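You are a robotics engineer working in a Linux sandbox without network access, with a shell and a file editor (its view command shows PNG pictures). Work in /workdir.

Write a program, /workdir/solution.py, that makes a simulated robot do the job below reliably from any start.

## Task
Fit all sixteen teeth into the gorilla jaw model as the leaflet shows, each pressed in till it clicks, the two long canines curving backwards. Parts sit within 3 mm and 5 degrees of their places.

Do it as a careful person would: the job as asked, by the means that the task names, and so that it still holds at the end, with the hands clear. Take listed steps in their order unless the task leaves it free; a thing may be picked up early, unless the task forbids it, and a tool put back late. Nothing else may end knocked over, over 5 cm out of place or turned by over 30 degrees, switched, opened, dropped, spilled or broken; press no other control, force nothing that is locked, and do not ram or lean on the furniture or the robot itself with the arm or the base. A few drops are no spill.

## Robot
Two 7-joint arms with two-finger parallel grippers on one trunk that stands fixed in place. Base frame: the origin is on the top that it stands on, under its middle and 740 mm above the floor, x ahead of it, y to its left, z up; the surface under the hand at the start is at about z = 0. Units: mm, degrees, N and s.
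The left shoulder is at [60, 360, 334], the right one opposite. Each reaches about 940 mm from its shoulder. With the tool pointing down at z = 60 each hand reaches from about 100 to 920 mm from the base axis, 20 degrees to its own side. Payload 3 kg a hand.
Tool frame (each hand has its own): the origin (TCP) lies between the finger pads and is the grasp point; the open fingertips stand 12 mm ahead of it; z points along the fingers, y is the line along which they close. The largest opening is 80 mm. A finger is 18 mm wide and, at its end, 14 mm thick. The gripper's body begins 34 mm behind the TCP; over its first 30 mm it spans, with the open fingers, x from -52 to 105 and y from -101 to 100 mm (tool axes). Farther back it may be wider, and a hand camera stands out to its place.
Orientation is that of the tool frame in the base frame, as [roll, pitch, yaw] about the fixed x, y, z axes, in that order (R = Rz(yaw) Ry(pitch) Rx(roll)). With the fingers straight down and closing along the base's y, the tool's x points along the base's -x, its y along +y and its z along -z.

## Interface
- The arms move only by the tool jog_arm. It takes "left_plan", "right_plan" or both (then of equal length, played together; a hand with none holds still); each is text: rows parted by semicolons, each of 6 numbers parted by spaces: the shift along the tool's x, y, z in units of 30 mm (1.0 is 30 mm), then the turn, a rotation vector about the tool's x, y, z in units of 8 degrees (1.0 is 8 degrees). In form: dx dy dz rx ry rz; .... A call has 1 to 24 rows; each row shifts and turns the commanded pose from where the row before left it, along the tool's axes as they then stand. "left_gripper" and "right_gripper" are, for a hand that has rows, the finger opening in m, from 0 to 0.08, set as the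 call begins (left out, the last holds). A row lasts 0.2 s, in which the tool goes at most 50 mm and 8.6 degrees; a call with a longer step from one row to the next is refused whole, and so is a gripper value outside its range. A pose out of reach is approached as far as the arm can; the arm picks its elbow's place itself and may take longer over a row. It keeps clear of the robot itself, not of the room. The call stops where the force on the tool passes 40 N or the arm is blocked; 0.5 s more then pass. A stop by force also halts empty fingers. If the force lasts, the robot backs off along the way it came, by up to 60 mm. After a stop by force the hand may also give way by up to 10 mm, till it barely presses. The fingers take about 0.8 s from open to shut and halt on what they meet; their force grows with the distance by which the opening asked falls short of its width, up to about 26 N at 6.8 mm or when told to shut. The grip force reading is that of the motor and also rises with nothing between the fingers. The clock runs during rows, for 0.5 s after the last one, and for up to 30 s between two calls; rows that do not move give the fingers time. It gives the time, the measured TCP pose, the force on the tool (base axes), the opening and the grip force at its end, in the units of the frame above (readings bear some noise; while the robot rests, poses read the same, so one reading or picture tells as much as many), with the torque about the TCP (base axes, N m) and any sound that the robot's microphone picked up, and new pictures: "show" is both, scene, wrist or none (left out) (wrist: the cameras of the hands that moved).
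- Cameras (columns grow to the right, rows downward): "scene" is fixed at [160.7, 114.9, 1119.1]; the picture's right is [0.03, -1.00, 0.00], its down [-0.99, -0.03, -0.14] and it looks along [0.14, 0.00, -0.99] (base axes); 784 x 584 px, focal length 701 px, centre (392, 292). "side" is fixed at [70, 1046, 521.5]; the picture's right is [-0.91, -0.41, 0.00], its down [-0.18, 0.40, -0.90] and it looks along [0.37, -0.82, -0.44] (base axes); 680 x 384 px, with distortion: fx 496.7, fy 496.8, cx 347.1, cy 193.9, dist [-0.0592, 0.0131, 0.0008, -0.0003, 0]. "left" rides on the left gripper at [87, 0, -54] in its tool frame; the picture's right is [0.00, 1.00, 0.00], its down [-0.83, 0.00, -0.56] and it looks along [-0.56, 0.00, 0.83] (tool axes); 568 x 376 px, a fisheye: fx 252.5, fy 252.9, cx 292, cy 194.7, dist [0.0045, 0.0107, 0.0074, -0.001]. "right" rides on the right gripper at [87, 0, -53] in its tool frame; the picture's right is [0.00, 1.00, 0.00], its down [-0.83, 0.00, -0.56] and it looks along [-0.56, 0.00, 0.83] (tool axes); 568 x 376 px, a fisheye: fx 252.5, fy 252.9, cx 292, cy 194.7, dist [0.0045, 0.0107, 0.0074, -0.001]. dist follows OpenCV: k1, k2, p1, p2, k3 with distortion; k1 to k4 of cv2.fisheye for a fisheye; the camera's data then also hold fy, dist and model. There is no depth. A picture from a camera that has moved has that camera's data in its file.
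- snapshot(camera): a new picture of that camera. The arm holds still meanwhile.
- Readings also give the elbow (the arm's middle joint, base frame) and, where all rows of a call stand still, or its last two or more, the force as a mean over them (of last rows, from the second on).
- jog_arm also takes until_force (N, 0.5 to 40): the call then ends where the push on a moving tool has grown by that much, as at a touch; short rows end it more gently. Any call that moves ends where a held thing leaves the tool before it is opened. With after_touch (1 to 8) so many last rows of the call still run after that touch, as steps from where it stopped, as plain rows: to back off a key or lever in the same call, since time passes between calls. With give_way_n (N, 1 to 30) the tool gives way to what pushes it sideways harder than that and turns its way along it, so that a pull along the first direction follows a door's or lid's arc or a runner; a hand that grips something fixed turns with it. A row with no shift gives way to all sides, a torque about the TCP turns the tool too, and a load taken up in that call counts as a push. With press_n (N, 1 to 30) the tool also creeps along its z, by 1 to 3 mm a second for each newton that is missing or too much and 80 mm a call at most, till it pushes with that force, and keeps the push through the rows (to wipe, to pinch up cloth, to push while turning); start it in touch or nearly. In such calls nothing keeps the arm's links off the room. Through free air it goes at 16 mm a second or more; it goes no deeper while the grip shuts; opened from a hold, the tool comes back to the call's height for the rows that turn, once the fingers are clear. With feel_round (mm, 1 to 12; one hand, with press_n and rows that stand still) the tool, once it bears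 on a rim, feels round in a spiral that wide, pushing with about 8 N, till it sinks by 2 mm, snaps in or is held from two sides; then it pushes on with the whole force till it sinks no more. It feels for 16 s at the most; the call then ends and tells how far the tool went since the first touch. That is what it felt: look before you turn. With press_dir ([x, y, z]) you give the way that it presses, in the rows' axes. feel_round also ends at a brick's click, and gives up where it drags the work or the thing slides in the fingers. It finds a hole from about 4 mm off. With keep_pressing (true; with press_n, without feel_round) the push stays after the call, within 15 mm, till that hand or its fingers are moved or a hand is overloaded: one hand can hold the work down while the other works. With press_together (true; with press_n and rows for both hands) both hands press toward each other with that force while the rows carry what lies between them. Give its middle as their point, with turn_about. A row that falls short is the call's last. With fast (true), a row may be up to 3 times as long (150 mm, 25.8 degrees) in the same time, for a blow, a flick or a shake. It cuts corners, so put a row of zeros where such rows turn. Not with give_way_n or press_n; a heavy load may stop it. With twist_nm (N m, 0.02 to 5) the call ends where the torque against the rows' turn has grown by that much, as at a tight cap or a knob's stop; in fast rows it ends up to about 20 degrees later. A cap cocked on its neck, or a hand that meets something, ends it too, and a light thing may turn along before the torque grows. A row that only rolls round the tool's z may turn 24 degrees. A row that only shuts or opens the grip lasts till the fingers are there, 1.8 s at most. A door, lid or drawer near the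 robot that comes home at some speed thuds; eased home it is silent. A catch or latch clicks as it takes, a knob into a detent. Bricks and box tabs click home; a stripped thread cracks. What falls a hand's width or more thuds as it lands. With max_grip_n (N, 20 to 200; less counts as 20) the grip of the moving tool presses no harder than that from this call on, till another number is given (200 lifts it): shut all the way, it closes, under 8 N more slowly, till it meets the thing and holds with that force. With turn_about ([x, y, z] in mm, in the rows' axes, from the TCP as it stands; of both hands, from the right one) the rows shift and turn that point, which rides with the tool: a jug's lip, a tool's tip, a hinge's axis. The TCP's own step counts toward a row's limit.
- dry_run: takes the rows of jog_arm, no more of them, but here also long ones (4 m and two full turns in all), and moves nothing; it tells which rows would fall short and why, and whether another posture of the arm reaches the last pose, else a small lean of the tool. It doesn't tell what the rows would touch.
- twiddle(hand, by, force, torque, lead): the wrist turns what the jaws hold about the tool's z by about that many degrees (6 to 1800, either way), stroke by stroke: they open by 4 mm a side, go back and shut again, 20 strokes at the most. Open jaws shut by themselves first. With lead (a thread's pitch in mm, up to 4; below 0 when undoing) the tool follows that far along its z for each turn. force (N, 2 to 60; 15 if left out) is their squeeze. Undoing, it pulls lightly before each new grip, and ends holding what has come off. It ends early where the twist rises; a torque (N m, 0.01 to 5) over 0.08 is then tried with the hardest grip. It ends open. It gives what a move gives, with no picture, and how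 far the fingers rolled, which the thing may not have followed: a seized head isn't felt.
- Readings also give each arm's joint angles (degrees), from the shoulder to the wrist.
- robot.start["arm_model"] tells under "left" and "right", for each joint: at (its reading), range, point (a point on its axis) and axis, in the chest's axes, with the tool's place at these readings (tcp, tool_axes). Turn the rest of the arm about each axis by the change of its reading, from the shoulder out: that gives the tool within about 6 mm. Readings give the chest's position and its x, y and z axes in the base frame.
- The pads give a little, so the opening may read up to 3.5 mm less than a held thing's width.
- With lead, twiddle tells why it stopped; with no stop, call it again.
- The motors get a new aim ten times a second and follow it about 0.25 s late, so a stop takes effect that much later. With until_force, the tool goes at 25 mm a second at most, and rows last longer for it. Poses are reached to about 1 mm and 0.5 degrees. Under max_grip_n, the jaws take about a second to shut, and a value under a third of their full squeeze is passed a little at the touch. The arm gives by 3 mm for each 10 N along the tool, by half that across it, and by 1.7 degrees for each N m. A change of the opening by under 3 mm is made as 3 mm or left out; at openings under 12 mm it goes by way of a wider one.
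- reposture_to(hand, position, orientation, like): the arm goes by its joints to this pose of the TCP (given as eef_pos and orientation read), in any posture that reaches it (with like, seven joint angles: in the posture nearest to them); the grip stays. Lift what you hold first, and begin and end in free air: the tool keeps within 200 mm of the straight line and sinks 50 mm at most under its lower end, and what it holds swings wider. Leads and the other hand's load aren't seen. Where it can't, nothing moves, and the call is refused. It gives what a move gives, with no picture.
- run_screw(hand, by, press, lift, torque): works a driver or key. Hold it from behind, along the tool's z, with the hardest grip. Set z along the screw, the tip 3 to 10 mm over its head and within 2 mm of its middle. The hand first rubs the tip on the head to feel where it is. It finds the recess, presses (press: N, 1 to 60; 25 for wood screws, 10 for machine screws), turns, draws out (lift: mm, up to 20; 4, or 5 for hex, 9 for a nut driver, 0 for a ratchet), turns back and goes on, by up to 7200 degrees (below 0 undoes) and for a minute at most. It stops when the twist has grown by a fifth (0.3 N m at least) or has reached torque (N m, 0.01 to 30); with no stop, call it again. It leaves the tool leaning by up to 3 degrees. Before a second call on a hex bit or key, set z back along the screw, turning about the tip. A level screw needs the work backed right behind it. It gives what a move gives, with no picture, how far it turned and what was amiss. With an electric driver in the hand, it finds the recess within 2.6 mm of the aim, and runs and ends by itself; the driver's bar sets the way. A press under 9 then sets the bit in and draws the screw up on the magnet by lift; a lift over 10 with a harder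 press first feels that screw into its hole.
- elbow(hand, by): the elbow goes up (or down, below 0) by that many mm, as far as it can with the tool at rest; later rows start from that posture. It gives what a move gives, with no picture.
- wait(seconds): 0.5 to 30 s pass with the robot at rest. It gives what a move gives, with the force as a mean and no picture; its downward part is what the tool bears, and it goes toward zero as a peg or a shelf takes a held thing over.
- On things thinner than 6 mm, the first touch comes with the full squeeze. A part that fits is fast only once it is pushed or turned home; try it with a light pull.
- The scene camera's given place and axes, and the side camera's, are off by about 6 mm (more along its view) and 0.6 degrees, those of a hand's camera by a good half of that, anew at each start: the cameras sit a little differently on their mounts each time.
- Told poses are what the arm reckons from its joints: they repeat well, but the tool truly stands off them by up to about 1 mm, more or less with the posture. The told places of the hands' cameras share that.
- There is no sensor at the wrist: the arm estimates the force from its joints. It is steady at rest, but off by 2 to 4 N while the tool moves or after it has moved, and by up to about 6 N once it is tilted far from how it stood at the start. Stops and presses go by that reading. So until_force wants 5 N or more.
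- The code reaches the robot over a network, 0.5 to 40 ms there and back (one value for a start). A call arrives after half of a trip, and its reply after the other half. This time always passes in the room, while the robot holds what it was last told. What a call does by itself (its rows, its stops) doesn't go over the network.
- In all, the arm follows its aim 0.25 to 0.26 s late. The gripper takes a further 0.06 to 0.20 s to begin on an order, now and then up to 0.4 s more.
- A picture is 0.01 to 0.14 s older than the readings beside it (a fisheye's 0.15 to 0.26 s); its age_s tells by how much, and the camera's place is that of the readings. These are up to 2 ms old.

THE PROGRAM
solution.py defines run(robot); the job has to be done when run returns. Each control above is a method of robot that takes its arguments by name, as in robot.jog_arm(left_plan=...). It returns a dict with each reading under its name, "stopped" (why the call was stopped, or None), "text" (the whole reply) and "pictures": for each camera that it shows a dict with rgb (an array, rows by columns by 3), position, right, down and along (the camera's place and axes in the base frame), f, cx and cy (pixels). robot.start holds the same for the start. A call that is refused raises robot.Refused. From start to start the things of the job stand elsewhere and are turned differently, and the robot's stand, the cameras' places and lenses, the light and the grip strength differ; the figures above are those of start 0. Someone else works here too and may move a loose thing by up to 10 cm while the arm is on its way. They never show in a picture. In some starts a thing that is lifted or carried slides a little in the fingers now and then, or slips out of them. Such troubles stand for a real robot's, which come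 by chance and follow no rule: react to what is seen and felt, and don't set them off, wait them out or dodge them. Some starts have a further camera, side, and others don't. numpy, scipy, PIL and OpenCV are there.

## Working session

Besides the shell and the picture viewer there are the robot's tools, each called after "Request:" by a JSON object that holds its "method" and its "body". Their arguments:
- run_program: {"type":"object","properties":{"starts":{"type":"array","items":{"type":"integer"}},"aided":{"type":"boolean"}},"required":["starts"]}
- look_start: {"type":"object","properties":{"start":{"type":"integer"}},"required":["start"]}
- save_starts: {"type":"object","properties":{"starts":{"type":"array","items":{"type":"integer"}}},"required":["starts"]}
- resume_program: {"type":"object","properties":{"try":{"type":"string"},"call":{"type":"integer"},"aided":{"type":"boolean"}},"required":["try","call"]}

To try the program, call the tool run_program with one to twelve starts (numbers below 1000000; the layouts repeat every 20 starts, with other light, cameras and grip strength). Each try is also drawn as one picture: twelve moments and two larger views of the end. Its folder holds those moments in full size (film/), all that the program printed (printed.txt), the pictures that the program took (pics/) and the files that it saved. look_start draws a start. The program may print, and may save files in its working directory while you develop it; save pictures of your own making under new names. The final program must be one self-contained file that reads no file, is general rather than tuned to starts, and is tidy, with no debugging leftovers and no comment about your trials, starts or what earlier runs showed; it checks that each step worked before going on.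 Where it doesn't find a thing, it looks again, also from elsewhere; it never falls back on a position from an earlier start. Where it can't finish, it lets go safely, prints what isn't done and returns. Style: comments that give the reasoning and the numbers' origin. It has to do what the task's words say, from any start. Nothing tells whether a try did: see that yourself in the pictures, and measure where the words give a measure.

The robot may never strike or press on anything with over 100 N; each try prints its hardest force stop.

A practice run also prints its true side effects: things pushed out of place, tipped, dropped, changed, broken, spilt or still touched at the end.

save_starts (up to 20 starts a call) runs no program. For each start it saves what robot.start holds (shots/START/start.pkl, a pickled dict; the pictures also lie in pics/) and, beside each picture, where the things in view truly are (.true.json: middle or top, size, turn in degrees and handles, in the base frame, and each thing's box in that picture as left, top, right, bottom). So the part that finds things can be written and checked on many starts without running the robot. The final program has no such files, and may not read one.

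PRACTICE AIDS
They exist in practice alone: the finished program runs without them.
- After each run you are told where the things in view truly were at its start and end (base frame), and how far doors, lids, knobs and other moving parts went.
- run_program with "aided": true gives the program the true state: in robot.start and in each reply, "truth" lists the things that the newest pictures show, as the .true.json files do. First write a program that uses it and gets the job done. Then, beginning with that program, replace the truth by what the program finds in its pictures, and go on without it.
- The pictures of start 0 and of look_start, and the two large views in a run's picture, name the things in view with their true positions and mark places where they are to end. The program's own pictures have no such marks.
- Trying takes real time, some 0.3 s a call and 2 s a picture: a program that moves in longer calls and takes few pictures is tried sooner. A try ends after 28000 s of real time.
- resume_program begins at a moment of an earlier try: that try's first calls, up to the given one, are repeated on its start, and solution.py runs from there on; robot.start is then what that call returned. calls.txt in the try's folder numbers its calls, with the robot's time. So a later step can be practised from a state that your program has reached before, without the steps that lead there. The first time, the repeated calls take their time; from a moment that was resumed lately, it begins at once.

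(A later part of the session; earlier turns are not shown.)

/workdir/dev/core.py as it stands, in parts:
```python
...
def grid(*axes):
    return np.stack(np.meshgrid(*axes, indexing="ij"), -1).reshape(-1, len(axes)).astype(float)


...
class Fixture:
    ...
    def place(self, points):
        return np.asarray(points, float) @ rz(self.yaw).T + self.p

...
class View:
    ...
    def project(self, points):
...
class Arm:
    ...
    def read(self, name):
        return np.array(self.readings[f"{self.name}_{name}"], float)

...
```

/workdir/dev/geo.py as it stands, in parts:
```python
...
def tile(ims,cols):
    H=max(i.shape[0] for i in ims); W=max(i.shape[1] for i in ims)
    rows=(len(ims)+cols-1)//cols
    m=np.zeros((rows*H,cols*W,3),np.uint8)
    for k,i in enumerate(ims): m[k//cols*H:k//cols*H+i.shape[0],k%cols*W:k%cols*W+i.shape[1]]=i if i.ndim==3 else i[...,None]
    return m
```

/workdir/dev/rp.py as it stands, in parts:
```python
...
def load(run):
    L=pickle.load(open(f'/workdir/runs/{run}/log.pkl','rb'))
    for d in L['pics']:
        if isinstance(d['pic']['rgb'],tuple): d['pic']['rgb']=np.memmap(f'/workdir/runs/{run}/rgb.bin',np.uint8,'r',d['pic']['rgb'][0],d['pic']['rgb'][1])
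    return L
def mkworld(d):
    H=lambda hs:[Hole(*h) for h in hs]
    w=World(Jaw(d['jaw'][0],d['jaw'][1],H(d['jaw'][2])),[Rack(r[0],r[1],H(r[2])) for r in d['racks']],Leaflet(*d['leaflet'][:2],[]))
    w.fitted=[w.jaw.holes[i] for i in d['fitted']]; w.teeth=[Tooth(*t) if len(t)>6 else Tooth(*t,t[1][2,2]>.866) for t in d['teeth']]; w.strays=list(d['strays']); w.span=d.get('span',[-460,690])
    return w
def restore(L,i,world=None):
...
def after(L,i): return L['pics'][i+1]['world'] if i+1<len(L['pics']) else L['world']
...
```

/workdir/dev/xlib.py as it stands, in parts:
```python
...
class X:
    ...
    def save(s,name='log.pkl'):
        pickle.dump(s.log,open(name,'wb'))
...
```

Request:
{"method": "run_program", "body": {"starts": [1007,248,1009,1010,1011,1012,1013,1014,1017,1021]}}

```text
start 1007: the program ran to its end; ended at 96 s after 63 calls; force stops 0; side effects: none; picture: runs/058_start1007/film.png
truly, at the start (base frame, mm): gorilla jaw model middle [310.0, 11.0, 47.0], turned 88.0 degrees; molar tooth middle [250.0, 265.0, 11.0], turned 159.0 degrees; incisor tooth middle [512.0, 159.0, 9.0], turned 153.0 degrees; canine tooth middle [459.0, 453.0, 11.0], turned 113.0 degrees; premolar tooth middle [418.0, 141.0, 10.0], turned -101.0 degrees; molar tooth middle [277.0, 387.0, 12.0], turned 46.0 degrees; incisor tooth middle [450.0, 317.0, 7.0], turned 59.0 degrees; molar tooth middle [475.0, 309.0, 12.0], turned 127.0 degrees; premolar tooth middle [271.0, 189.0, 10.0], turned 146.0 degrees; molar tooth middle [380.0, -352.0, 11.0], turned 159.0 degrees; premolar tooth middle [435.0, -222.0, 10.0], turned -151.0 degrees; incisor tooth middle [447.0, -364.0, 7.0], turned -99.0 degrees; molar tooth middle [266.0, -363.0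, 11.0], turned -33.0 degrees; premolar tooth middle [471.0, -272.0, 10.0], turned 160.0 degrees; canine tooth middle [325.0, -407.0, 11.0], turned 123.0 degrees; molar tooth middle [261.0, -222.0, 11.0], turned -176.0 degrees
truly, at the end (base frame, mm): gorilla jaw model middle [310.0, 11.0, 47.0], turned 88.0 degrees; molar tooth middle [250.0, 265.0, 11.0], turned 159.0 degrees; incisor tooth middle [512.0, 159.0, 9.0], turned 153.0 degrees; canine tooth middle [459.0, 453.0, 11.0], turned 113.0 degrees; premolar tooth middle [418.0, 141.0, 10.0], turned -101.0 degrees; molar tooth middle [277.0, 387.0, 12.0], turned 46.0 degrees; incisor tooth middle [450.0, 317.0, 7.0], turned 59.0 degrees; molar tooth middle [475.0, 309.0, 12.0], turned 127.0 degrees; premolar tooth middle [271.0, 189.0, 10.0], turned 146.0 degrees; molar tooth middle [380.0, -352.0, 11.0], turned 159.0 degrees; premolar tooth middle [435.0, -222.0, 10.0], turned -151.0 degrees; incisor tooth middle [447.0, -364.0, 7.0], turned -99.0 degrees; molar tooth middle [266.0, -363.0, 11.0], turned -33.0 degrees; premolar tooth middle [471.0, -272.0, 10.0], turned 160.0 degrees; canine tooth middle [325.0, -407.0, 11.0], turned 123.0 degrees; molar tooth middle [261.0, -222.0, 11.0], turned -176.0 degrees
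off [([3.0, -1.0], -2), ([2.0, -2.0], 0), ([-2.0, 1.0], -1), ([2.0, -33.0], 0)] 16 735.0 [-585.  660.]
calls 63 pics 18 fitted 0 cpu 13 MB 330

start 248: the program ran to its end; ended at 96 s after 65 calls; force stops 0; side effects: none; picture: runs/058_start248/film.png
truly, at the start (base frame, mm): gorilla jaw model middle [373.0, 140.0, 47.0], turned -90.0 degrees; molar tooth middle [328.0, 551.0, 11.0], turned -46.0 degrees; incisor tooth middle [277.0, 429.0, 9.0], turned -115.0 degrees; canine tooth middle [295.0, 288.0, 11.0], turned 151.0 degrees; premolar tooth middle [239.0, 288.0, 10.0], turned 104.0 degrees; molar tooth middle [432.0, 512.0, 12.0], turned -152.0 degrees; incisor tooth middle [512.0, 293.0, 9.0], turned 174.0 degrees; molar tooth middle [294.0, 481.0, 11.0], turned 57.0 degrees; premolar tooth middle [434.0, 350.0, 10.0], turned 125.0 degrees; molar tooth middle [357.0, 12.0, 11.0], turned 130.0 degrees; premolar tooth middle [270.0, -166.0, 10.0], turned 173.0 degrees; incisor tooth middle [473.0, -180.0, 7.0], turned 59.0 degrees; molar tooth middle [475.0, -130.0, 11.0], turned 17.0 degrees; premolar tooth middle [282.0, -10.0, 10.0], turned 96.0 degrees; canine tooth middle [384.0, -87.0, 39.0], turned 6.0 degrees; molar tooth middle [377.0, -248.0, 11.0], turned 114.0 degrees
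truly, at the end (base frame, mm): gorilla jaw model middle [373.0, 140.0, 47.0], turned -90.0 degrees; molar tooth middle [328.0, 551.0, 11.0], turned -46.0 degrees; incisor tooth middle [277.0, 429.0, 9.0], turned -115.0 degrees; canine tooth middle [295.0, 288.0, 11.0], turned 151.0 degrees; premolar tooth middle [239.0, 288.0, 10.0], turned 104.0 degrees; molar tooth middle [432.0, 512.0, 12.0], turned -152.0 degrees; incisor tooth middle [512.0, 293.0, 9.0], turned 174.0 degrees; molar tooth middle [294.0, 481.0, 11.0], turned 57.0 degrees; premolar tooth middle [434.0, 350.0, 10.0], turned 125.0 degrees; molar tooth middle [357.0, 12.0, 11.0], turned 130.0 degrees; premolar tooth middle [270.0, -166.0, 10.0], turned 173.0 degrees; incisor tooth middle [473.0, -180.0, 7.0], turned 59.0 degrees; molar tooth middle [475.0, -130.0, 11.0], turned 17.0 degrees; premolar tooth middle [282.0, -10.0, 10.0], turned 96.0 degrees; canine tooth middle [384.0, -87.0, 39.0], turned 6.0 degrees; molar tooth middle [377.0, -248.0, 11.0], turned 114.0 degrees
off [([-3.0, 1.0], 0), ([1.0, 2.0], 0), ([-4.0, 0.0], 0), ([-6.0, -28.0], 0)] 16 760.0 [-480.  765.]
calls 65 pics 18 fitted 0 cpu 14 MB 324

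start 1009: the program ran to its end; ended at 88 s after 64 calls; force stops 0; side effects: none; picture: runs/058_start1009/film.png
truly, at the start (base frame, mm): gorilla jaw model middle [426.0, 28.0, 47.0], turned -91.0 degrees; molar tooth middle [490.0, 236.0, 11.0], turned 139.0 degrees; incisor tooth middle [473.0, 146.0, 7.0], turned -160.0 degrees; canine tooth middle [519.0, 314.0, 11.0], turned -92.0 degrees; premolar tooth middle [329.0, 304.0, 10.0], turned 24.0 degrees; molar tooth middle [524.0, 410.0, 12.0], turned 120.0 degrees; incisor tooth middle [296.0, 458.0, 9.0], turned -74.0 degrees; molar tooth middle [493.0, 166.0, 12.0], turned -172.0 degrees; premolar tooth middle [447.0, 460.0, 10.0], turned -39.0 degrees; molar tooth middle [430.0, -379.0, 11.0], turned 175.0 degrees; premolar tooth middle [295.0, -251.0, 10.0], turned -88.0 degrees; incisor tooth middle [508.0, -329.0, 7.0], turned 113.0 degrees; molar tooth middle [463.0, -299.0, 11.0], turned -156.0 degrees; premolar tooth middle [305.0, -323.0, 10.0], turned 124.0 degrees; canine tooth middle [334.0, -367.0, 11.0], turned 41.0 degrees; molar tooth middle [361.0, -103.0, 11.0], turned 168.0 degrees
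truly, at the end (base frame, mm): gorilla jaw model middle [426.0, 28.0, 47.0], turned -91.0 degrees; molar tooth middle [490.0, 236.0, 11.0], turned 139.0 degrees; incisor tooth middle [473.0, 146.0, 7.0], turned -160.0 degrees; canine tooth middle [519.0, 314.0, 11.0], turned -92.0 degrees; premolar tooth middle [329.0, 304.0, 10.0], turned 24.0 degrees; molar tooth middle [524.0, 410.0, 12.0], turned 120.0 degrees; incisor tooth middle [296.0, 458.0, 9.0], turned -74.0 degrees; molar tooth middle [493.0, 166.0, 12.0], turned -172.0 degrees; premolar tooth middle [447.0, 460.0, 10.0], turned -39.0 degrees; molar tooth middle [430.0, -379.0, 11.0], turned 175.0 degrees; premolar tooth middle [295.0, -251.0, 10.0], turned -88.0 degrees; incisor tooth middle [508.0, -329.0, 7.0], turned 113.0 degrees; molar tooth middle [463.0, -299.0, 11.0], turned -156.0 degrees; premolar tooth middle [305.0, -323.0, 10.0], turned 124.0 degrees; canine tooth middle [334.0, -367.0, 11.0], turned 41.0 degrees; molar tooth middle [361.0, -103.0, 11.0], turned 168.0 degrees
off [([-2.0, -4.0], -1), ([-1.0, -2.0], 0), ([1.0, -4.0], 0), ([2.0, -34.0], 2)] 16 810.0 [-585.  660.]
calls 64 pics 18 fitted 0 cpu 11 MB 327

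start 1010: the program ran to its end; ended at 90 s after 63 calls; force stops 0; side effects: none; picture: runs/058_start1010/film.png
truly, at the start (base frame, mm): gorilla jaw model middle [306.0, 91.0, 47.0], turned -88.0 degrees; molar tooth middle [283.0, 254.0, 11.0], turned 91.0 degrees; incisor tooth middle [360.0, 230.0, 9.0], turned 74.0 degrees; canine tooth middle [510.0, 161.0, 11.0], turned 72.0 degrees; premolar tooth middle [480.0, 478.0, 10.0], turned -143.0 degrees; molar tooth middle [331.0, 492.0, 12.0], turned 40.0 degrees; incisor tooth middle [556.0, 256.0, 9.0], turned 120.0 degrees; molar tooth middle [438.0, 353.0, 12.0], turned 55.0 degrees; premolar tooth middle [267.0, 415.0, 10.0], turned 14.0 degrees; molar tooth middle [486.0, -75.0, 11.0], turned 179.0 degrees; premolar tooth middle [488.0, -284.0, 10.0], turned -142.0 degrees; incisor tooth middle [315.0, -272.0, 7.0], turned -169.0 degrees; molar tooth middle [307.0, -185.0, 11.0], turned 68.0 degrees; premolar tooth middle [348.0, -52.0, 10.0], turned -150.0 degrees; canine tooth middle [547.0, -169.0, 11.0], turned -35.0 degrees; molar tooth middle [385.0, -302.0, 11.0], turned 13.0 degrees
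truly, at the end (base frame, mm): gorilla jaw model middle [306.0, 91.0, 47.0], turned -88.0 degrees; molar tooth middle [283.0, 254.0, 11.0], turned 91.0 degrees; incisor tooth middle [360.0, 230.0, 9.0], turned 74.0 degrees; canine tooth middle [510.0, 161.0, 11.0], turned 72.0 degrees; premolar tooth middle [480.0, 478.0, 10.0], turned -143.0 degrees; molar tooth middle [331.0, 492.0, 12.0], turned 40.0 degrees; incisor tooth middle [556.0, 256.0, 9.0], turned 120.0 degrees; molar tooth middle [438.0, 353.0, 12.0], turned 55.0 degrees; premolar tooth middle [267.0, 415.0, 10.0], turned 14.0 degrees; molar tooth middle [486.0, -75.0, 11.0], turned 179.0 degrees; premolar tooth middle [488.0, -284.0, 10.0], turned -142.0 degrees; incisor tooth middle [315.0, -272.0, 7.0], turned -169.0 degrees; molar tooth middle [307.0, -185.0, 11.0], turned 68.0 degrees; premolar tooth middle [348.0, -52.0, 10.0], turned -150.0 degrees; canine tooth middle [547.0, -169.0, 11.0], turned -35.0 degrees; molar tooth middle [385.0, -302.0, 11.0], turned 13.0 degrees
off [([2.0, 0.0], 2), ([2.0, -4.0], 1), ([4.0, -4.0], -1), ([8.0, -22.0], 2)] 16 805.0 [-525.  705.]
calls 63 pics 18 fitted 0 cpu 10 MB 326

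start 1011: the program ran to its end; ended at 95 s after 64 calls; force stops 0; side effects: none; picture: runs/058_start1011/film.png
truly, at the start (base frame, mm): gorilla jaw model middle [443.0, 62.0, 47.0], turned -87.0 degrees; molar tooth middle [292.0, 330.0, 11.0], turned -93.0 degrees; incisor tooth middle [340.0, 458.0, 9.0], turned 92.0 degrees; canine tooth middle [525.0, 333.0, 11.0], turned -112.0 degrees; premolar tooth middle [355.0, 219.0, 10.0], turned 68.0 degrees; molar tooth middle [538.0, 385.0, 12.0], turned -51.0 degrees; incisor tooth middle [380.0, 215.0, 9.0], turned 18.0 degrees; molar tooth middle [392.0, 471.0, 12.0], turned -64.0 degrees; premolar tooth middle [492.0, 249.0, 10.0], turned 121.0 degrees; molar tooth middle [385.0, -333.0, 11.0], turned -177.0 degrees; premolar tooth middle [534.0, -259.0, 10.0], turned 95.0 degrees; incisor tooth middle [497.0, -126.0, 7.0], turned 146.0 degrees; molar tooth middle [354.0, -141.0, 11.0], turned 39.0 degrees; premolar tooth middle [498.0, -179.0, 10.0], turned -90.0 degrees; canine tooth middle [533.0, -149.0, 11.0], turned -116.0 degrees; molar tooth middle [312.0, -299.0, 11.0], turned -100.0 degrees
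truly, at the end (base frame, mm): gorilla jaw model middle [443.0, 62.0, 47.0], turned -87.0 degrees; molar tooth middle [292.0, 330.0, 11.0], turned -93.0 degrees; incisor tooth middle [340.0, 458.0, 9.0], turned 92.0 degrees; canine tooth middle [525.0, 333.0, 11.0], turned -112.0 degrees; premolar tooth middle [355.0, 219.0, 10.0], turned 68.0 degrees; molar tooth middle [538.0, 385.0, 12.0], turned -51.0 degrees; incisor tooth middle [380.0, 215.0, 9.0], turned 18.0 degrees; molar tooth middle [392.0, 471.0, 12.0], turned -64.0 degrees; premolar tooth middle [492.0, 249.0, 10.0], turned 121.0 degrees; molar tooth middle [385.0, -333.0, 11.0], turned -177.0 degrees; premolar tooth middle [534.0, -259.0, 10.0], turned 95.0 degrees; incisor tooth middle [497.0, -126.0, 7.0], turned 146.0 degrees; molar tooth middle [354.0, -141.0, 11.0], turned 39.0 degrees; premolar tooth middle [498.0, -179.0, 10.0], turned -90.0 degrees; canine tooth middle [533.0, -149.0, 11.0], turned -116.0 degrees; molar tooth middle [312.0, -299.0, 11.0], turned -100.0 degrees
off [([3.0, 2.0], 0), ([7.0, 8.0], 0), ([4.0, -2.0], 0), ([4.0, 36.0], -1)] 16 815.0 [-525.  705.]
calls 64 pics 18 fitted 0 cpu 11 MB 323

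start 1012: the program ran to its end; ended at 93 s after 65 calls; force stops 0; side effects: none; picture: runs/058_start1012/film.png
truly, at the start (base frame, mm): gorilla jaw model middle [263.0, 69.0, 47.0], turned -91.0 degrees; molar tooth middle [457.0, 341.0, 11.0], turned 143.0 degrees; incisor tooth middle [438.0, 428.0, 9.0], turned -54.0 degrees; canine tooth middle [386.0, 211.0, 11.0], turned -6.0 degrees; premolar tooth middle [445.0, 480.0, 10.0], turned 38.0 degrees; molar tooth middle [252.0, 355.0, 12.0], turned 13.0 degrees; incisor tooth middle [269.0, 447.0, 9.0], turned 86.0 degrees; molar tooth middle [258.0, 315.0, 12.0], turned -152.0 degrees; premolar tooth middle [430.0, 220.0, 10.0], turned -21.0 degrees; molar tooth middle [251.0, -101.0, 11.0], turned -129.0 degrees; premolar tooth middle [316.0, -307.0, 10.0], turned -26.0 degrees; incisor tooth middle [472.0, -130.0, 7.0], turned -115.0 degrees; molar tooth middle [473.0, -182.0, 11.0], turned 111.0 degrees; premolar tooth middle [371.0, -265.0, 10.0], turned 45.0 degrees; canine tooth middle [399.0, -365.0, 11.0], turned -80.0 degrees; molar tooth middle [448.0, -58.0, 11.0], turned 86.0 degrees
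truly, at the end (base frame, mm): gorilla jaw model middle [263.0, 69.0, 47.0], turned -91.0 degrees; molar tooth middle [457.0, 341.0, 11.0], turned 143.0 degrees; incisor tooth middle [438.0, 428.0, 9.0], turned -54.0 degrees; canine tooth middle [386.0, 211.0, 11.0], turned -6.0 degrees; premolar tooth middle [445.0, 480.0, 10.0], turned 38.0 degrees; molar tooth middle [252.0, 355.0, 12.0], turned 13.0 degrees; incisor tooth middle [269.0, 447.0, 9.0], turned 86.0 degrees; molar tooth middle [258.0, 315.0, 12.0], turned -152.0 degrees; premolar tooth middle [430.0, 220.0, 10.0], turned -21.0 degrees; molar tooth middle [251.0, -101.0, 11.0], turned -129.0 degrees; premolar tooth middle [316.0, -307.0, 10.0], turned -26.0 degrees; incisor tooth middle [472.0, -130.0, 7.0], turned -115.0 degrees; molar tooth middle [473.0, -182.0, 11.0], turned 111.0 degrees; premolar tooth middle [371.0, -265.0, 10.0], turned 45.0 degrees; canine tooth middle [399.0, -365.0, 11.0], turned -80.0 degrees; molar tooth middle [448.0, -58.0, 11.0], turned 86.0 degrees
off [([-2.0, 1.0], -1), ([2.0, 2.0], 0), ([-0.0, -3.0], 0), ([0.0, -28.0], 0)] 16 765.0 [-525.  705.]
calls 65 pics 18 fitted 0 cpu 11 MB 324

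start 1013: the program ran to its end; ended at 91 s after 64 calls; force stops 0; side effects: none; picture: runs/058_start1013/film.png
truly, at the start (base frame, mm): gorilla jaw model middle [386.0, -10.0, 47.0], turned -90.0 degrees; molar tooth middle [260.0, 323.0, 11.0], turned -140.0 degrees; incisor tooth middle [466.0, 100.0, 7.0], turned 59.0 degrees; canine tooth middle [351.0, 374.0, 11.0], turned 5.0 degrees; premolar tooth middle [237.0, 152.0, 10.0], turned 23.0 degrees; molar tooth middle [342.0, 105.0, 12.0], turned -147.0 degrees; incisor tooth middle [218.0, 246.0, 9.0], turned -64.0 degrees; molar tooth middle [440.0, 336.0, 12.0], turned -121.0 degrees; premolar tooth middle [484.0, 175.0, 10.0], turned 23.0 degrees; molar tooth middle [320.0, -132.0, 11.0], turned 64.0 degrees; premolar tooth middle [473.0, -399.0, 10.0], turned -43.0 degrees; incisor tooth middle [427.0, -144.0, 7.0], turned 21.0 degrees; molar tooth middle [247.0, -328.0, 11.0], turned 11.0 degrees; premolar tooth middle [430.0, -256.0, 10.0], turned 162.0 degrees; canine tooth middle [327.0, -452.0, 11.0], turned -171.0 degrees; molar tooth middle [281.0, -228.0, 11.0], turned 3.0 degrees
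truly, at the end (base frame, mm): gorilla jaw model middle [386.0, -10.0, 47.0], turned -90.0 degrees; molar tooth middle [260.0, 323.0, 11.0], turned -140.0 degrees; incisor tooth middle [466.0, 100.0, 7.0], turned 59.0 degrees; canine tooth middle [351.0, 374.0, 11.0], turned 5.0 degrees; premolar tooth middle [237.0, 152.0, 10.0], turned 23.0 degrees; molar tooth middle [342.0, 105.0, 12.0], turned -147.0 degrees; incisor tooth middle [218.0, 246.0, 9.0], turned -64.0 degrees; molar tooth middle [440.0, 336.0, 12.0], turned -121.0 degrees; premolar tooth middle [484.0, 175.0, 10.0], turned 23.0 degrees; molar tooth middle [320.0, -132.0, 11.0], turned 64.0 degrees; premolar tooth middle [473.0, -399.0, 10.0], turned -43.0 degrees; incisor tooth middle [427.0, -144.0, 7.0], turned 21.0 degrees; molar tooth middle [247.0, -328.0, 11.0], turned 11.0 degrees; premolar tooth middle [430.0, -256.0, 10.0], turned 162.0 degrees; canine tooth middle [327.0, -452.0, 11.0], turned -171.0 degrees; molar tooth middle [281.0, -228.0, 11.0], turned 3.0 degrees
off [([5.0, -1.0], 0), ([6.0, 0.0], 0), ([6.0, -2.0], -1), ([9.0, -28.0], 0)] 16 740.0 [-630.  615.]
calls 64 pics 18 fitted 0 cpu 13 MB 330

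start 1014: the program ran to its end; ended at 92 s after 64 calls; force stops 0; side effects: none; picture: runs/058_start1014/film.png
truly, at the start (base frame, mm): gorilla jaw model middle [376.0, -60.0, 47.0], turned -91.0 degrees; molar tooth middle [458.0, 146.0, 11.0], turned -87.0 degrees; incisor tooth middle [241.0, 256.0, 9.0], turned 14.0 degrees; canine tooth middle [464.0, 274.0, 11.0], turned -104.0 degrees; premolar tooth middle [254.0, 71.0, 10.0], turned -83.0 degrees; molar tooth middle [295.0, 196.0, 11.0], turned 59.0 degrees; incisor tooth middle [212.0, 226.0, 9.0], turned -45.0 degrees; molar tooth middle [431.0, 362.0, 12.0], turned 33.0 degrees; premolar tooth middle [470.0, 331.0, 10.0], turned -71.0 degrees; molar tooth middle [416.0, -199.0, 11.0], turned -51.0 degrees; premolar tooth middle [350.0, -443.0, 10.0], turned -94.0 degrees; incisor tooth middle [349.0, -491.0, 7.0], turned 81.0 degrees; molar tooth middle [233.0, -313.0, 11.0], turned -124.0 degrees; premolar tooth middle [230.0, -248.0, 10.0], turned 116.0 degrees; canine tooth middle [477.0, -392.0, 11.0], turned -38.0 degrees; molar tooth middle [479.0, -320.0, 11.0], turned -82.0 degrees
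truly, at the end (base frame, mm): gorilla jaw model middle [376.0, -60.0, 47.0], turned -91.0 degrees; molar tooth middle [458.0, 146.0, 11.0], turned -87.0 degrees; incisor tooth middle [241.0, 256.0, 9.0], turned 14.0 degrees; canine tooth middle [464.0, 274.0, 11.0], turned -104.0 degrees; premolar tooth middle [254.0, 71.0, 10.0], turned -83.0 degrees; molar tooth middle [295.0, 196.0, 11.0], turned 59.0 degrees; incisor tooth middle [212.0, 226.0, 9.0], turned -45.0 degrees; molar tooth middle [431.0, 362.0, 12.0], turned 33.0 degrees; premolar tooth middle [470.0, 331.0, 10.0], turned -71.0 degrees; molar tooth middle [416.0, -199.0, 11.0], turned -51.0 degrees; premolar tooth middle [350.0, -443.0, 10.0], turned -94.0 degrees; incisor tooth middle [349.0, -491.0, 7.0], turned 81.0 degrees; molar tooth middle [233.0, -313.0, 11.0], turned -124.0 degrees; premolar tooth middle [230.0, -248.0, 10.0], turned 116.0 degrees; canine tooth middle [477.0, -392.0, 11.0], turned -38.0 degrees; molar tooth middle [479.0, -320.0, 11.0], turned -82.0 degrees
off [([-1.0, -4.0], -1), ([0.0, -5.0], 1), ([1.0, -7.0], -1), ([3.0, -24.0], 1)] 16 775.0 [-675.  555.]
calls 64 pics 18 fitted 0 cpu 10 MB 326

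start 1017: the program ran to its end; ended at 89 s after 63 calls; force stops 0; side effects: none; picture: runs/058_start1017/film.png
truly, at the start (base frame, mm): gorilla jaw model middle [407.0, -4.0, 47.0], turned -92.0 degrees; molar tooth middle [312.0, 168.0, 11.0], turned 52.0 degrees; incisor tooth middle [295.0, 293.0, 9.0], turned -96.0 degrees; canine tooth middle [379.0, 371.0, 11.0], turned -144.0 degrees; premolar tooth middle [499.0, 200.0, 10.0], turned -152.0 degrees; molar tooth middle [377.0, 399.0, 12.0], turned -101.0 degrees; incisor tooth middle [380.0, 114.0, 9.0], turned 29.0 degrees; molar tooth middle [345.0, 358.0, 12.0], turned 26.0 degrees; premolar tooth middle [482.0, 267.0, 10.0], turned 4.0 degrees; molar tooth middle [501.0, -302.0, 11.0], turned -41.0 degrees; premolar tooth middle [329.0, -403.0, 10.0], turned 66.0 degrees; incisor tooth middle [327.0, -290.0, 7.0], turned -123.0 degrees; molar tooth middle [252.0, -149.0, 11.0], turned 156.0 degrees; premolar tooth middle [522.0, -211.0, 10.0], turned 123.0 degrees; canine tooth middle [253.0, -199.0, 11.0], turned 120.0 degrees; molar tooth middle [480.0, -134.0, 11.0], turned -5.0 degrees
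truly, at the end (base frame, mm): gorilla jaw model middle [407.0, -4.0, 47.0], turned -92.0 degrees; molar tooth middle [312.0, 168.0, 11.0], turned 52.0 degrees; incisor tooth middle [295.0, 293.0, 9.0], turned -96.0 degrees; canine tooth middle [379.0, 371.0, 11.0], turned -144.0 degrees; premolar tooth middle [499.0, 200.0, 10.0], turned -152.0 degrees; molar tooth middle [377.0, 399.0, 12.0], turned -101.0 degrees; incisor tooth middle [380.0, 114.0, 9.0], turned 29.0 degrees; molar tooth middle [345.0, 358.0, 12.0], turned 26.0 degrees; premolar tooth middle [482.0, 267.0, 10.0], turned 4.0 degrees; molar tooth middle [501.0, -302.0, 11.0], turned -41.0 degrees; premolar tooth middle [329.0, -403.0, 10.0], turned 66.0 degrees; incisor tooth middle [327.0, -290.0, 7.0], turned -123.0 degrees; molar tooth middle [252.0, -149.0, 11.0], turned 156.0 degrees; premolar tooth middle [522.0, -211.0, 10.0], turned 123.0 degrees; canine tooth middle [253.0, -199.0, 11.0], turned 120.0 degrees; molar tooth middle [480.0, -134.0, 11.0], turned -5.0 degrees
off [([-4.0, 4.0], 1), ([-4.0, 8.0], 0), ([-4.0, -0.0], -1), ([-6.0, -20.0], 0)] 16 820.0 [-630.  600.]
calls 63 pics 18 fitted 0 cpu 11 MB 327

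start 1021: the program ran to its end; ended at 94 s after 64 calls; force stops 0; side effects: none; picture: runs/058_start1021/film.png
truly, at the start (base frame, mm): gorilla jaw model middle [294.0, -56.0, 47.0], turned -103.0 degrees; molar tooth middle [308.0, 107.0, 12.0], turned -118.0 degrees; incisor tooth middle [471.0, -181.0, 9.0], turned 32.0 degrees; canine tooth middle [509.0, -9.0, 11.0], turned 118.0 degrees; premolar tooth middle [418.0, 337.0, 10.0], turned -105.0 degrees; molar tooth middle [484.0, 168.0, 12.0], turned -45.0 degrees; incisor tooth middle [325.0, 352.0, 9.0], turned -7.0 degrees; molar tooth middle [297.0, 314.0, 12.0], turned 100.0 degrees; premolar tooth middle [486.0, 40.0, 10.0], turned 160.0 degrees; molar tooth middle [442.0, -448.0, 11.0], turned 61.0 degrees; premolar tooth middle [479.0, -307.0, 10.0], turned -89.0 degrees; incisor tooth middle [533.0, -300.0, 7.0], turned 4.0 degrees; molar tooth middle [298.0, -257.0, 11.0], turned 64.0 degrees; premolar tooth middle [331.0, -378.0, 10.0], turned -80.0 degrees; canine tooth middle [558.0, -464.0, 11.0], turned -142.0 degrees; molar tooth middle [342.0, -451.0, 11.0], turned -161.0 degrees
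truly, at the end (base frame, mm): gorilla jaw model middle [294.0, -56.0, 47.0], turned -103.0 degrees; molar tooth middle [308.0, 107.0, 12.0], turned -118.0 degrees; incisor tooth middle [471.0, -181.0, 9.0], turned 32.0 degrees; canine tooth middle [509.0, -9.0, 11.0], turned 118.0 degrees; premolar tooth middle [418.0, 337.0, 10.0], turned -105.0 degrees; molar tooth middle [484.0, 168.0, 12.0], turned -45.0 degrees; incisor tooth middle [325.0, 352.0, 9.0], turned -7.0 degrees; molar tooth middle [297.0, 314.0, 12.0], turned 100.0 degrees; premolar tooth middle [486.0, 40.0, 10.0], turned 160.0 degrees; molar tooth middle [442.0, -448.0, 11.0], turned 61.0 degrees; premolar tooth middle [479.0, -307.0, 10.0], turned -89.0 degrees; incisor tooth middle [533.0, -300.0, 7.0], turned 4.0 degrees; molar tooth middle [298.0, -257.0, 11.0], turned 64.0 degrees; premolar tooth middle [331.0, -378.0, 10.0], turned -80.0 degrees; canine tooth middle [558.0, -464.0, 11.0], turned -142.0 degrees; molar tooth middle [342.0, -451.0, 11.0], turned -161.0 degrees
off [([-2.0, -4.0], -1), ([-2.0, -3.0], 0), ([-4.0, -2.0], 1), ([-2.0, -21.0], 0)] 16 825.0 [-675.  555.]
calls 64 pics 18 fitted 0 cpu 12 MB 327
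```

```bash
cd /workdir; cat dev/rp.py; grep -n -A22 '^class Leaflet' dev/core.py; sed -n '/def overview/,/def seek/p' dev/core.py; sed -n '/^def search/,/^def /p' dev/core.py
```

```text
import pickle,sys,time
exec(open('/workdir/dev/core.py').read())
sys.path.insert(0,'/workdir/dev'); import geo
np.set_printoptions(precision=1,suppress=True,linewidth=200)
def load(run):
    L=pickle.load(open(f'/workdir/runs/{run}/log.pkl','rb'))
    for d in L['pics']:
        if isinstance(d['pic']['rgb'],tuple): d['pic']['rgb']=np.memmap(f'/workdir/runs/{run}/rgb.bin',np.uint8,'r',d['pic']['rgb'][0],d['pic']['rgb'][1])
    return L
def mkworld(d):
    H=lambda hs:[Hole(*h) for h in hs]
    w=World(Jaw(d['jaw'][0],d['jaw'][1],H(d['jaw'][2])),[Rack(r[0],r[1],H(r[2])) for r in d['racks']],Leaflet(*d['leaflet'][:2],[]))
    w.fitted=[w.jaw.holes[i] for i in d['fitted']]; w.teeth=[Tooth(*t) if len(t)>6 else Tooth(*t,t[1][2,2]>.866) for t in d['teeth']]; w.strays=list(d['strays']); w.span=d.get('span',[-460,690])
    return w
def restore(L,i,world=None):
    d=L['pics'][i]
    class Rb:
        start=dict(L['start'],pictures={c:dict(position=np.zeros(3)) for c in ('left','right')}); Refused=RuntimeError
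        def snapshot(s,camera): return dict(pictures={camera:d['pic']})
    job=Job(Rb()); rd=job.arms[0].readings; rd.update(d['read'])
    for a in job.arms:
        a.aim=a.pose(); a.mount=d['mount'][a.name]; own=[e for e in L['pics'] if e['cam']==a.name][:8]
        if 'eye' in d: a.eye=d['eye'][a.name]; a.mat=d['mat'][a.name]
        else:
            a.eye=np.mean([(e['pic']['position']-np.array(e['read'][a.name+'_eef_pos']))@Rotation.from_euler('xyz',e['read'][a.name+'_orientation'],degrees=True).as_matrix() for e in own],0)
            a.mat=mat_colour(own[0]['pic']['rgb'].astype(np.float32))
    job.world=mkworld(world or d['world']) if d['world'] else None; job.planner=Planner(job.world,job.arms)
    arm=job.arms[d['cam']=='right']
    return job,arm,(arm.look() if d['cam']!='scene' else View(d['pic']))
def overlay(v,teeth,strays=(),sc=1.5,fixtures=()):
    im=np.clip(cv2.resize(v.rgb,None,fx=sc,fy=sc,interpolation=cv2.INTER_CUBIC),0,255)
    def dots(P,c):
        for u in (v.project(P)+.5)*sc-.5:
            if abs(u).max()<5000: cv2.circle(im,(int(round(u[0])),int(round(u[1]))),0,c,-1)
    for t in teeth:
        if not v.frames(t.p,-20) or v.sight(t.p)<.5: continue
        dots(Sketch(v,t).edges(2,[])[0],(255,0,255))
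        u=v.project(t.middle)*sc; cv2.putText(im,t.kind[0],(int(u[0]),int(u[1])),0,.5,(0,0,0),1)
    for f in fixtures:
        for h in f.holes: dots(f.place(hole_border(f,h)[0]),(255,255,0))
        dots(f.place(border(0,0,f.HALF,f.BLOCKS[0,1,2],30,1)[0]),(255,255,0))
    for s in strays:
        u=v.project(s[:3])*sc; cv2.circle(im,(int(u[0]),int(u[1])),int(s[3]*v.sight(s[:3])*sc),(255,0,0),1)
    return im
def centre(t): V=t.shape.vertices; return t.p+t.R@((V.max(0)+V.min(0))/2)
def after(L,i): return L['pics'][i+1]['world'] if i+1<len(L['pics']) else L['world']
def show(run,idx,out='/workdir/v/o.png',cols=2,sc=1.25,crop=None):
    L=load(run); ims=[]
    for i in idx:
        job,arm,v=restore(L,i,after(L,i)); w=job.world
        im=overlay(v,w.teeth,w.strays,sc,w.fixtures)
        if crop: im=im[int(crop[1]*sc):int(crop[3]*sc),int(crop[0]*sc):int(crop[2]*sc)].copy()
        cv2.putText(im,str(i),(5,15),0,.5,(255,255,0),1); ims.append(im)
    geo.save(out,geo.tile(ims,cols))
def why(job,stops,without):
    w,P=job.world,job.planner; ob=w.obstacles(without); out=[]
    rooms=np.array([hand_room(ob,s.boxes(),s.R,s.p) for s in stops]); st=[s for s,r in zip(stops,rooms) if r>=0]
    out.append(f'n={len(stops)} room={len(st)} (max {rooms.max(initial=-99):.1f})')
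    for arm in job.arms if st else ():
        R,p=np.array([s.R for s in st]),np.array([s.p for s in st]); hover, high = p + np.clip(TRAVEL - p[:, 2:], 0, HOVER) * UP, arm.above(R, p)
        q,a=arm.solve(R,p); q1,c=arm.solve(R,hover,q); q2,b=arm.solve(R,high,q1)
        ok=np.isfinite(a); ok1=ok&np.isfinite(c); ok2=ok1&np.isfinite(b); ok3=ok2&(a+b+c<21)
        tall=ob[ob[:,2]+ob[:,3]>45]
        lk=np.array([link_room(tall,np.array([x,y]))>0 for x,y in zip(arm.balls(q),arm.balls(q2))])&ok3
        pk=np.array([link_room(P.parked[arm],np.array([x,y]))>0 for s,x,y in zip(st,arm.balls(q),arm.balls(q2))])&lk
        al=np.vstack([tall,P.parked[arm]])
        hd=np.array([all(hand_room(al,s.boxes(),s.R,way)>0 for way in (h,(2*v+h)/3)) for s,h,v in zip(st,high,hover)])&pk
        out.append(f'{arm.name[0]}: ik {ok.sum()} hover {ok1.sum()} high {ok2.sum()} strain {ok3.sum()} link {lk.sum()} park {pk.sum()} hand {hd.sum()}')
    return ' | '.join(out)
if __name__=='__main__':
    show(sys.argv[1],[int(a) for a in sys.argv[2].split(',')],cols=int(sys.argv[3]) if len(sys.argv)>3 else 2,sc=float(sys.argv[4]) if len(sys.argv)>4 else 1.25,crop=[int(a) for a in sys.argv[5].split(',')] if len(sys.argv)>5 else None)
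636:class Leaflet(Fixture):
637-    """An A3 board on a stand. Origin in the middle of its foot; it leans back along x by 30 degrees or more."""
638-    HALF, DEPTH = np.array([0, 215]), 215.
639-    SKIN = np.vstack([grid(np.linspace(0, 300, 31), np.linspace(-215, 215, 44)) @ [[.5, 0, .866], [0, 1, 0]],
640-                      [(x, y, z) for x, y, z in grid(np.arange(20, DEPTH, 15), [-215, 215], np.arange(0, 260, 15))
641-                       if z < 1.73 * x]])
642-
643-
644-def inside(xy, low, high, margin=0):
645-    return ((xy > np.array(low)[:2] - margin) & (xy < np.array(high)[:2] + margin)).all(-1)
646-
647-
648-def stencils(sort):
649-    """What to expect from above: rows of height, materials, and weights for points round the origin."""
650-    def solid(blocks, rim):
651-        return lambda xy: (2 * np.any([inside(xy, *b) for b in blocks], 0)
652-                           - 1. * np.any([inside(xy, *b, rim) for b in blocks], 0))
653-
654-    def apart(xy, places):
655-        return abs(xy[..., None, :] - places).max(-1).min(-1)
656-
657-    if sort is Rack:
658-        top = solid(Rack.BLOCKS, 15)
    def overview(self):
        """The whole table from a hand high over its middle; each time from the other hand and another place.

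        The scene camera won't do for this: it may stand where an arm hides the things from it.
        """
        def go(arm, R, p):
            arm.swing(arm.solve(R[None], p[None])[0][0], (R, p))

        for arm in self.arms:  # over the leaflet, which is 260 mm high, and aside
            arm.reach(arm.aim[0], np.r_[arm.aim[1][:2], 380.])
        for arm in self.arms:
            go(arm, DOWN, PARK * (1, arm.side, 1))
        arm = next(self.scouts)
        go(arm, *looking(np.array([500, 50 * arm.side, 0]), 520, 0, 70))  # the fingers then hide only what is far back
        arm.grip(80.)
        return arm.look()

    def survey(self):
        """Find the fixtures in an overview, then everything more exactly from near by."""
        view = self.overview()
        jaw = Jaw(*search(view, Jaw, (400, 0), (280, 450), range(0, 360, 3), 4), Jaw.SOCKETS)
        # Begun at the end nearer the camera's post, the incisors leave the hand room to lean away from that.
        if length(jaw.place([1, 0, 0])) < length(jaw.p):
            jaw.holes = [replace(socket, x=-socket.x) for socket in jaw.holes]
        racks = [Rack(*search(view, Rack, (400, jaw.p[1] + arm.side * 330), (280, 260), range(0, 180, 3), 4), [])
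                 for arm in self.arms]
        leaflet = Leaflet(*search(view, Leaflet, (580, 0), (160, 450), range(-20, 21, 2), 5), [])
        self.world = world = World(jaw, racks, leaflet)
        world.widen(view)
        if "side" in self.robot.start["pictures"]:
            x, y, z = self.robot.start["pictures"]["side"]["position"]
            world.furniture = np.vstack([world.furniture, post(x, y, 50, z + 40)])
        self.planner = Planner(world, self.arms)
        for arm, rack in zip(self.arms, racks):
            self.survey_side(arm, rack)
        view = self.look_at(leaflet.p, self.arms, 330, slope=70)  # teeth may lie at its foot, where every mm counts
        leaflet.yaw, leaflet.p = search(view, Leaflet, leaflet.p, (36, 36), leaflet.yaw + np.arange(-8, 9) / 2, 1.5)
        world.take_in(view)

    def survey_side(self, arm, rack):
        """Look at the jaw and a rack from all round; their rims also tell how the camera sits on the hand."""
        world, jaw = self.world, self.world.jaw
        views = [self.look_at(jaw.p + 50 * UP, [arm], 230, azimuth * arm.side, slope)
                 for azimuth, slope in ((0, 70), (-70, 60), (60, 80))]
        jaw.yaw, jaw.p = search(views[0], Jaw, jaw.p, (36, 36), jaw.yaw + np.arange(-4, 5), 1.5)
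        arm.mount = adjust(views, [(jaw, jaw.holes)], world.solids, arm.mount)[0]
        view = self.look_at(rack.p, [arm], 290)
        # Shifted by one hole, a rack still matches nearly as well: so it is sought far round once more.
        rack.yaw, rack.p = search(view, Rack, rack.p, (160, 160), range(0, 180, 3), 3)
        rack.yaw, rack.p = search(view, Rack, rack.p, (12, 12), rack.yaw + np.arange(-4, 5), 1.5)
        adjust([view], [(rack, [])], world.solids)
        rack.holes = read_holes(view, rack)
        # From over its corners, for a rack hides the teeth that lie against it.
        views += [view] + [self.look_at(rack.p + (x, y * arm.side, 0), [arm], 270)
                           for x, y in ((90, -130), (-70, -130), (-70, 130), (90, 130))]
        arm.mount, met = adjust(views, [(jaw, jaw.holes), (rack, rack.holes)], world.solids, arm.mount, 3., (3, 2, 2))
        if (met[:, 1] < .6 * met[:, 0]).any():
            raise Setback("the jaw or a rack isn't where it seemed to be")
        for view in views:
            world.take_in(view)

    def refresh(self, view, fixture, point):
        """Refit a fixture to its rims near a point. False where they don't show as they should."""
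        holes = [hole for hole in self.world.empty(fixture)
                 if length(fixture.local(point)[:2] - (hole.x, hole.y)) < 90]
        before = fixture.yaw, fixture.p
        for reaches in ((5, 4, 3, 2), (12, 8, 5, 4, 3, 2)):  # from very near, 3 mm make over 10 pixels
            (seen, met), = adjust([view], [(fixture, holes)], self.world.solids, loose=2., reaches=reaches)[1]
            if seen >= 8 and met >= .55 * seen:
                return True
            fixture.yaw, fixture.p = before
            if seen < 8:  # too little of it is in view to tell
                return True
        return False

    def find_again(self, fixture, arms):
        """Look for a fixture that seems to have been moved, by 10 cm at the most. True if it has been."""
        view, before = self.look_at(fixture.p + fixture.TOP * UP, arms, 330), fixture.place(fixture.BLOCKS[0])
        if not self.refresh(view, fixture, fixture.p):
            fixture.yaw, fixture.p = search(view, type(fixture), fixture.p, (130, 130),
                                            fixture.yaw + np.arange(-40, 41, 2), 2)
            adjust([view], [(fixture, self.world.empty(fixture))], self.world.solids)
        self.world.take_in(view)
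        return length(fixture.place(fixture.BLOCKS[0]) - before).max() > 4

    def follow(self, view, point, search_lost=True):
        """Keep up with the fixtures near a point: they are light, and a finger or somebody may have moved them.

        True if a hand has gone off to look for one.
        """
        lost = [fixture for fixture in self.world.fixtures
                if fixture.covers(point, 45) and not self.refresh(view, fixture, point) and search_lost]
        if any([self.find_again(fixture, self.arms) for fixture in lost]):
            raise Setback("a rack or the jaw has been moved")
        return bool(lost)

    def missing(self, kind):
        """How many teeth of a kind are neither fitted nor known to be anywhere."""
        return len(self.world.open_sockets(kind)) - sum(t.kind == kind and t.trust > .3 for t in self.world.teeth)

    def seek(self, azimuth=0.):
def search(view, sort, centre, reach, yaws, cell):
    """Slide a fixture's stencils over the picture: the yaw and the place that match best."""
    size = int((length(sort.HALF) + (60 if sort is Leaflet else 15)) / cell)
    near = np.dstack(np.meshgrid(*[np.arange(-size, size + 1) * cell] * 2))
    far = np.dstack(np.meshgrid(*[np.arange(-size - int(r / cell), size + int(r / cell) + 1) * cell + c
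                                  for r, c in zip(reach, centre)]))
    layers = []
    for height, names, weights in stencils(sort):
        points = np.dstack([far, np.full(far.shape[:2], height)])
        shown = sample(sum(view.shows[name] for name in names), view.project(points))
        layers.append((np.float32((2 * shown - 1) * view.frames(points)), np.float32(weights(near))))
    best = (-np.inf,)
    for yaw in yaws:
        spin = cv2.getRotationMatrix2D((size, size), -float(yaw), 1)
        score = sum(cv2.matchTemplate(image, cv2.warpAffine(stencil, spin, stencil.shape), cv2.TM_CCORR)
                    for image, stencil in layers)
        row, column = np.unravel_index(score.argmax(), score.shape)
        best = max(best, (score.max(), yaw, *far[row + size, column + size]))
    return best[1], np.array([best[2], best[3], 0])


def border(x, y, half, z, count, share):
```

```bash
cd /workdir; sed -n '/^def stencils/,/^def search/p' dev/core.py; cat > dev/t58.py <<'E'
import sys; sys.argv=sys.argv[:1]
exec(open('/workdir/dev/rp.py').read().split("if __name__")[0])
ims=[]
for s in (1007,1011,248):
    L=load(f'058_start{s}'); idx=[0]+[i for i,d in enumerate(L['pics']) if i and 'survey' in d['where'] and 'survey_side' not in d['where']]
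    print(s,idx,[ (after(L,i)['leaflet'][0],after(L,i)['leaflet'][1]) for i in idx], L['world']['jaw'][1])
    for i in idx[:2]:
        d=L['pics'][i]; 
        job,arm,v=restore(L,i,after(L,i))
        im=np.clip(cv2.resize(v.rgb,None,fx=1.3,fy=1.3),0,255)
        for w,c in ((after(L,0),(255,0,0)),(L['world'],(0,0,255))):
            lf=mkworld(w).leaflet
            P=lf.place(np.vstack([grid(np.linspace(0,300,60),[-215,215]),grid([0,300],np.linspace(-215,215,80))])@[[.5,0,.866],[0,1,0]])
            for u in (v.project(P)+.5)*1.3-.5:
                if abs(u).max()<5000: cv2.circle(im,(int(round(u[0])),int(round(u[1]))),1,c,-1)
        ims.append(im)
geo.save('/workdir/v/o.png',geo.tile(ims,2))
E
python dev/t58.py
```

```text
def stencils(sort):
    """What to expect from above: rows of height, materials, and weights for points round the origin."""
    def solid(blocks, rim):
        return lambda xy: (2 * np.any([inside(xy, *b) for b in blocks], 0)
                           - 1. * np.any([inside(xy, *b, rim) for b in blocks], 0))

    def apart(xy, places):
        return abs(xy[..., None, :] - places).max(-1).min(-1)

    if sort is Rack:
        top = solid(Rack.BLOCKS, 15)
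        return [(Rack.TOP, ["rack"], lambda xy: top(xy) - 4 * (apart(xy, Rack.PLACES) < 6))]
    if sort is Jaw:
        gums, plate = solid(Jaw.BLOCKS[1:4], 12), solid(Jaw.BLOCKS[:1], 15)
        sockets = np.array([(hole.x, hole.y) for hole in Jaw.SOCKETS])
        return [(Jaw.TOP, ["gum", "ivory"], lambda xy: gums(xy) * (apart(xy, sockets) > 10)),
                # Where the light falls on it, the black plate looks grey.
                (Jaw.PLATE, ["dark", "grey"], lambda xy: .5 * plate(xy) * ~inside(xy, (-70, -115), (70, 130)))]
    return [(0, ["grey", "ivory", "dark", "root", "gum"],
             lambda xy: 2 * inside(xy, (0, -212), (80, 212)) - 1. * inside(xy, (-40, -260), (80, 260)))]


def search(view, sort, centre, reach, yaws, cell):
1007 [0, 17] [(-2, array([520, -60,   0])), (np.float64(-2.0), array([521.5, -93. ,   0. ]))] [310.6  11.1   0.2]
1011 [0, 17] [(4, array([600, 180,   0])), (np.float64(3.0), array([604.5, 216. ,   0. ]))] [443.3  62.    0.1]
248 [0, 17] [(-6, array([545, 170,   0])), (np.float64(-6.5), array([539. , 141.5,   0. ]))] [373.  140.8   0.2]
```

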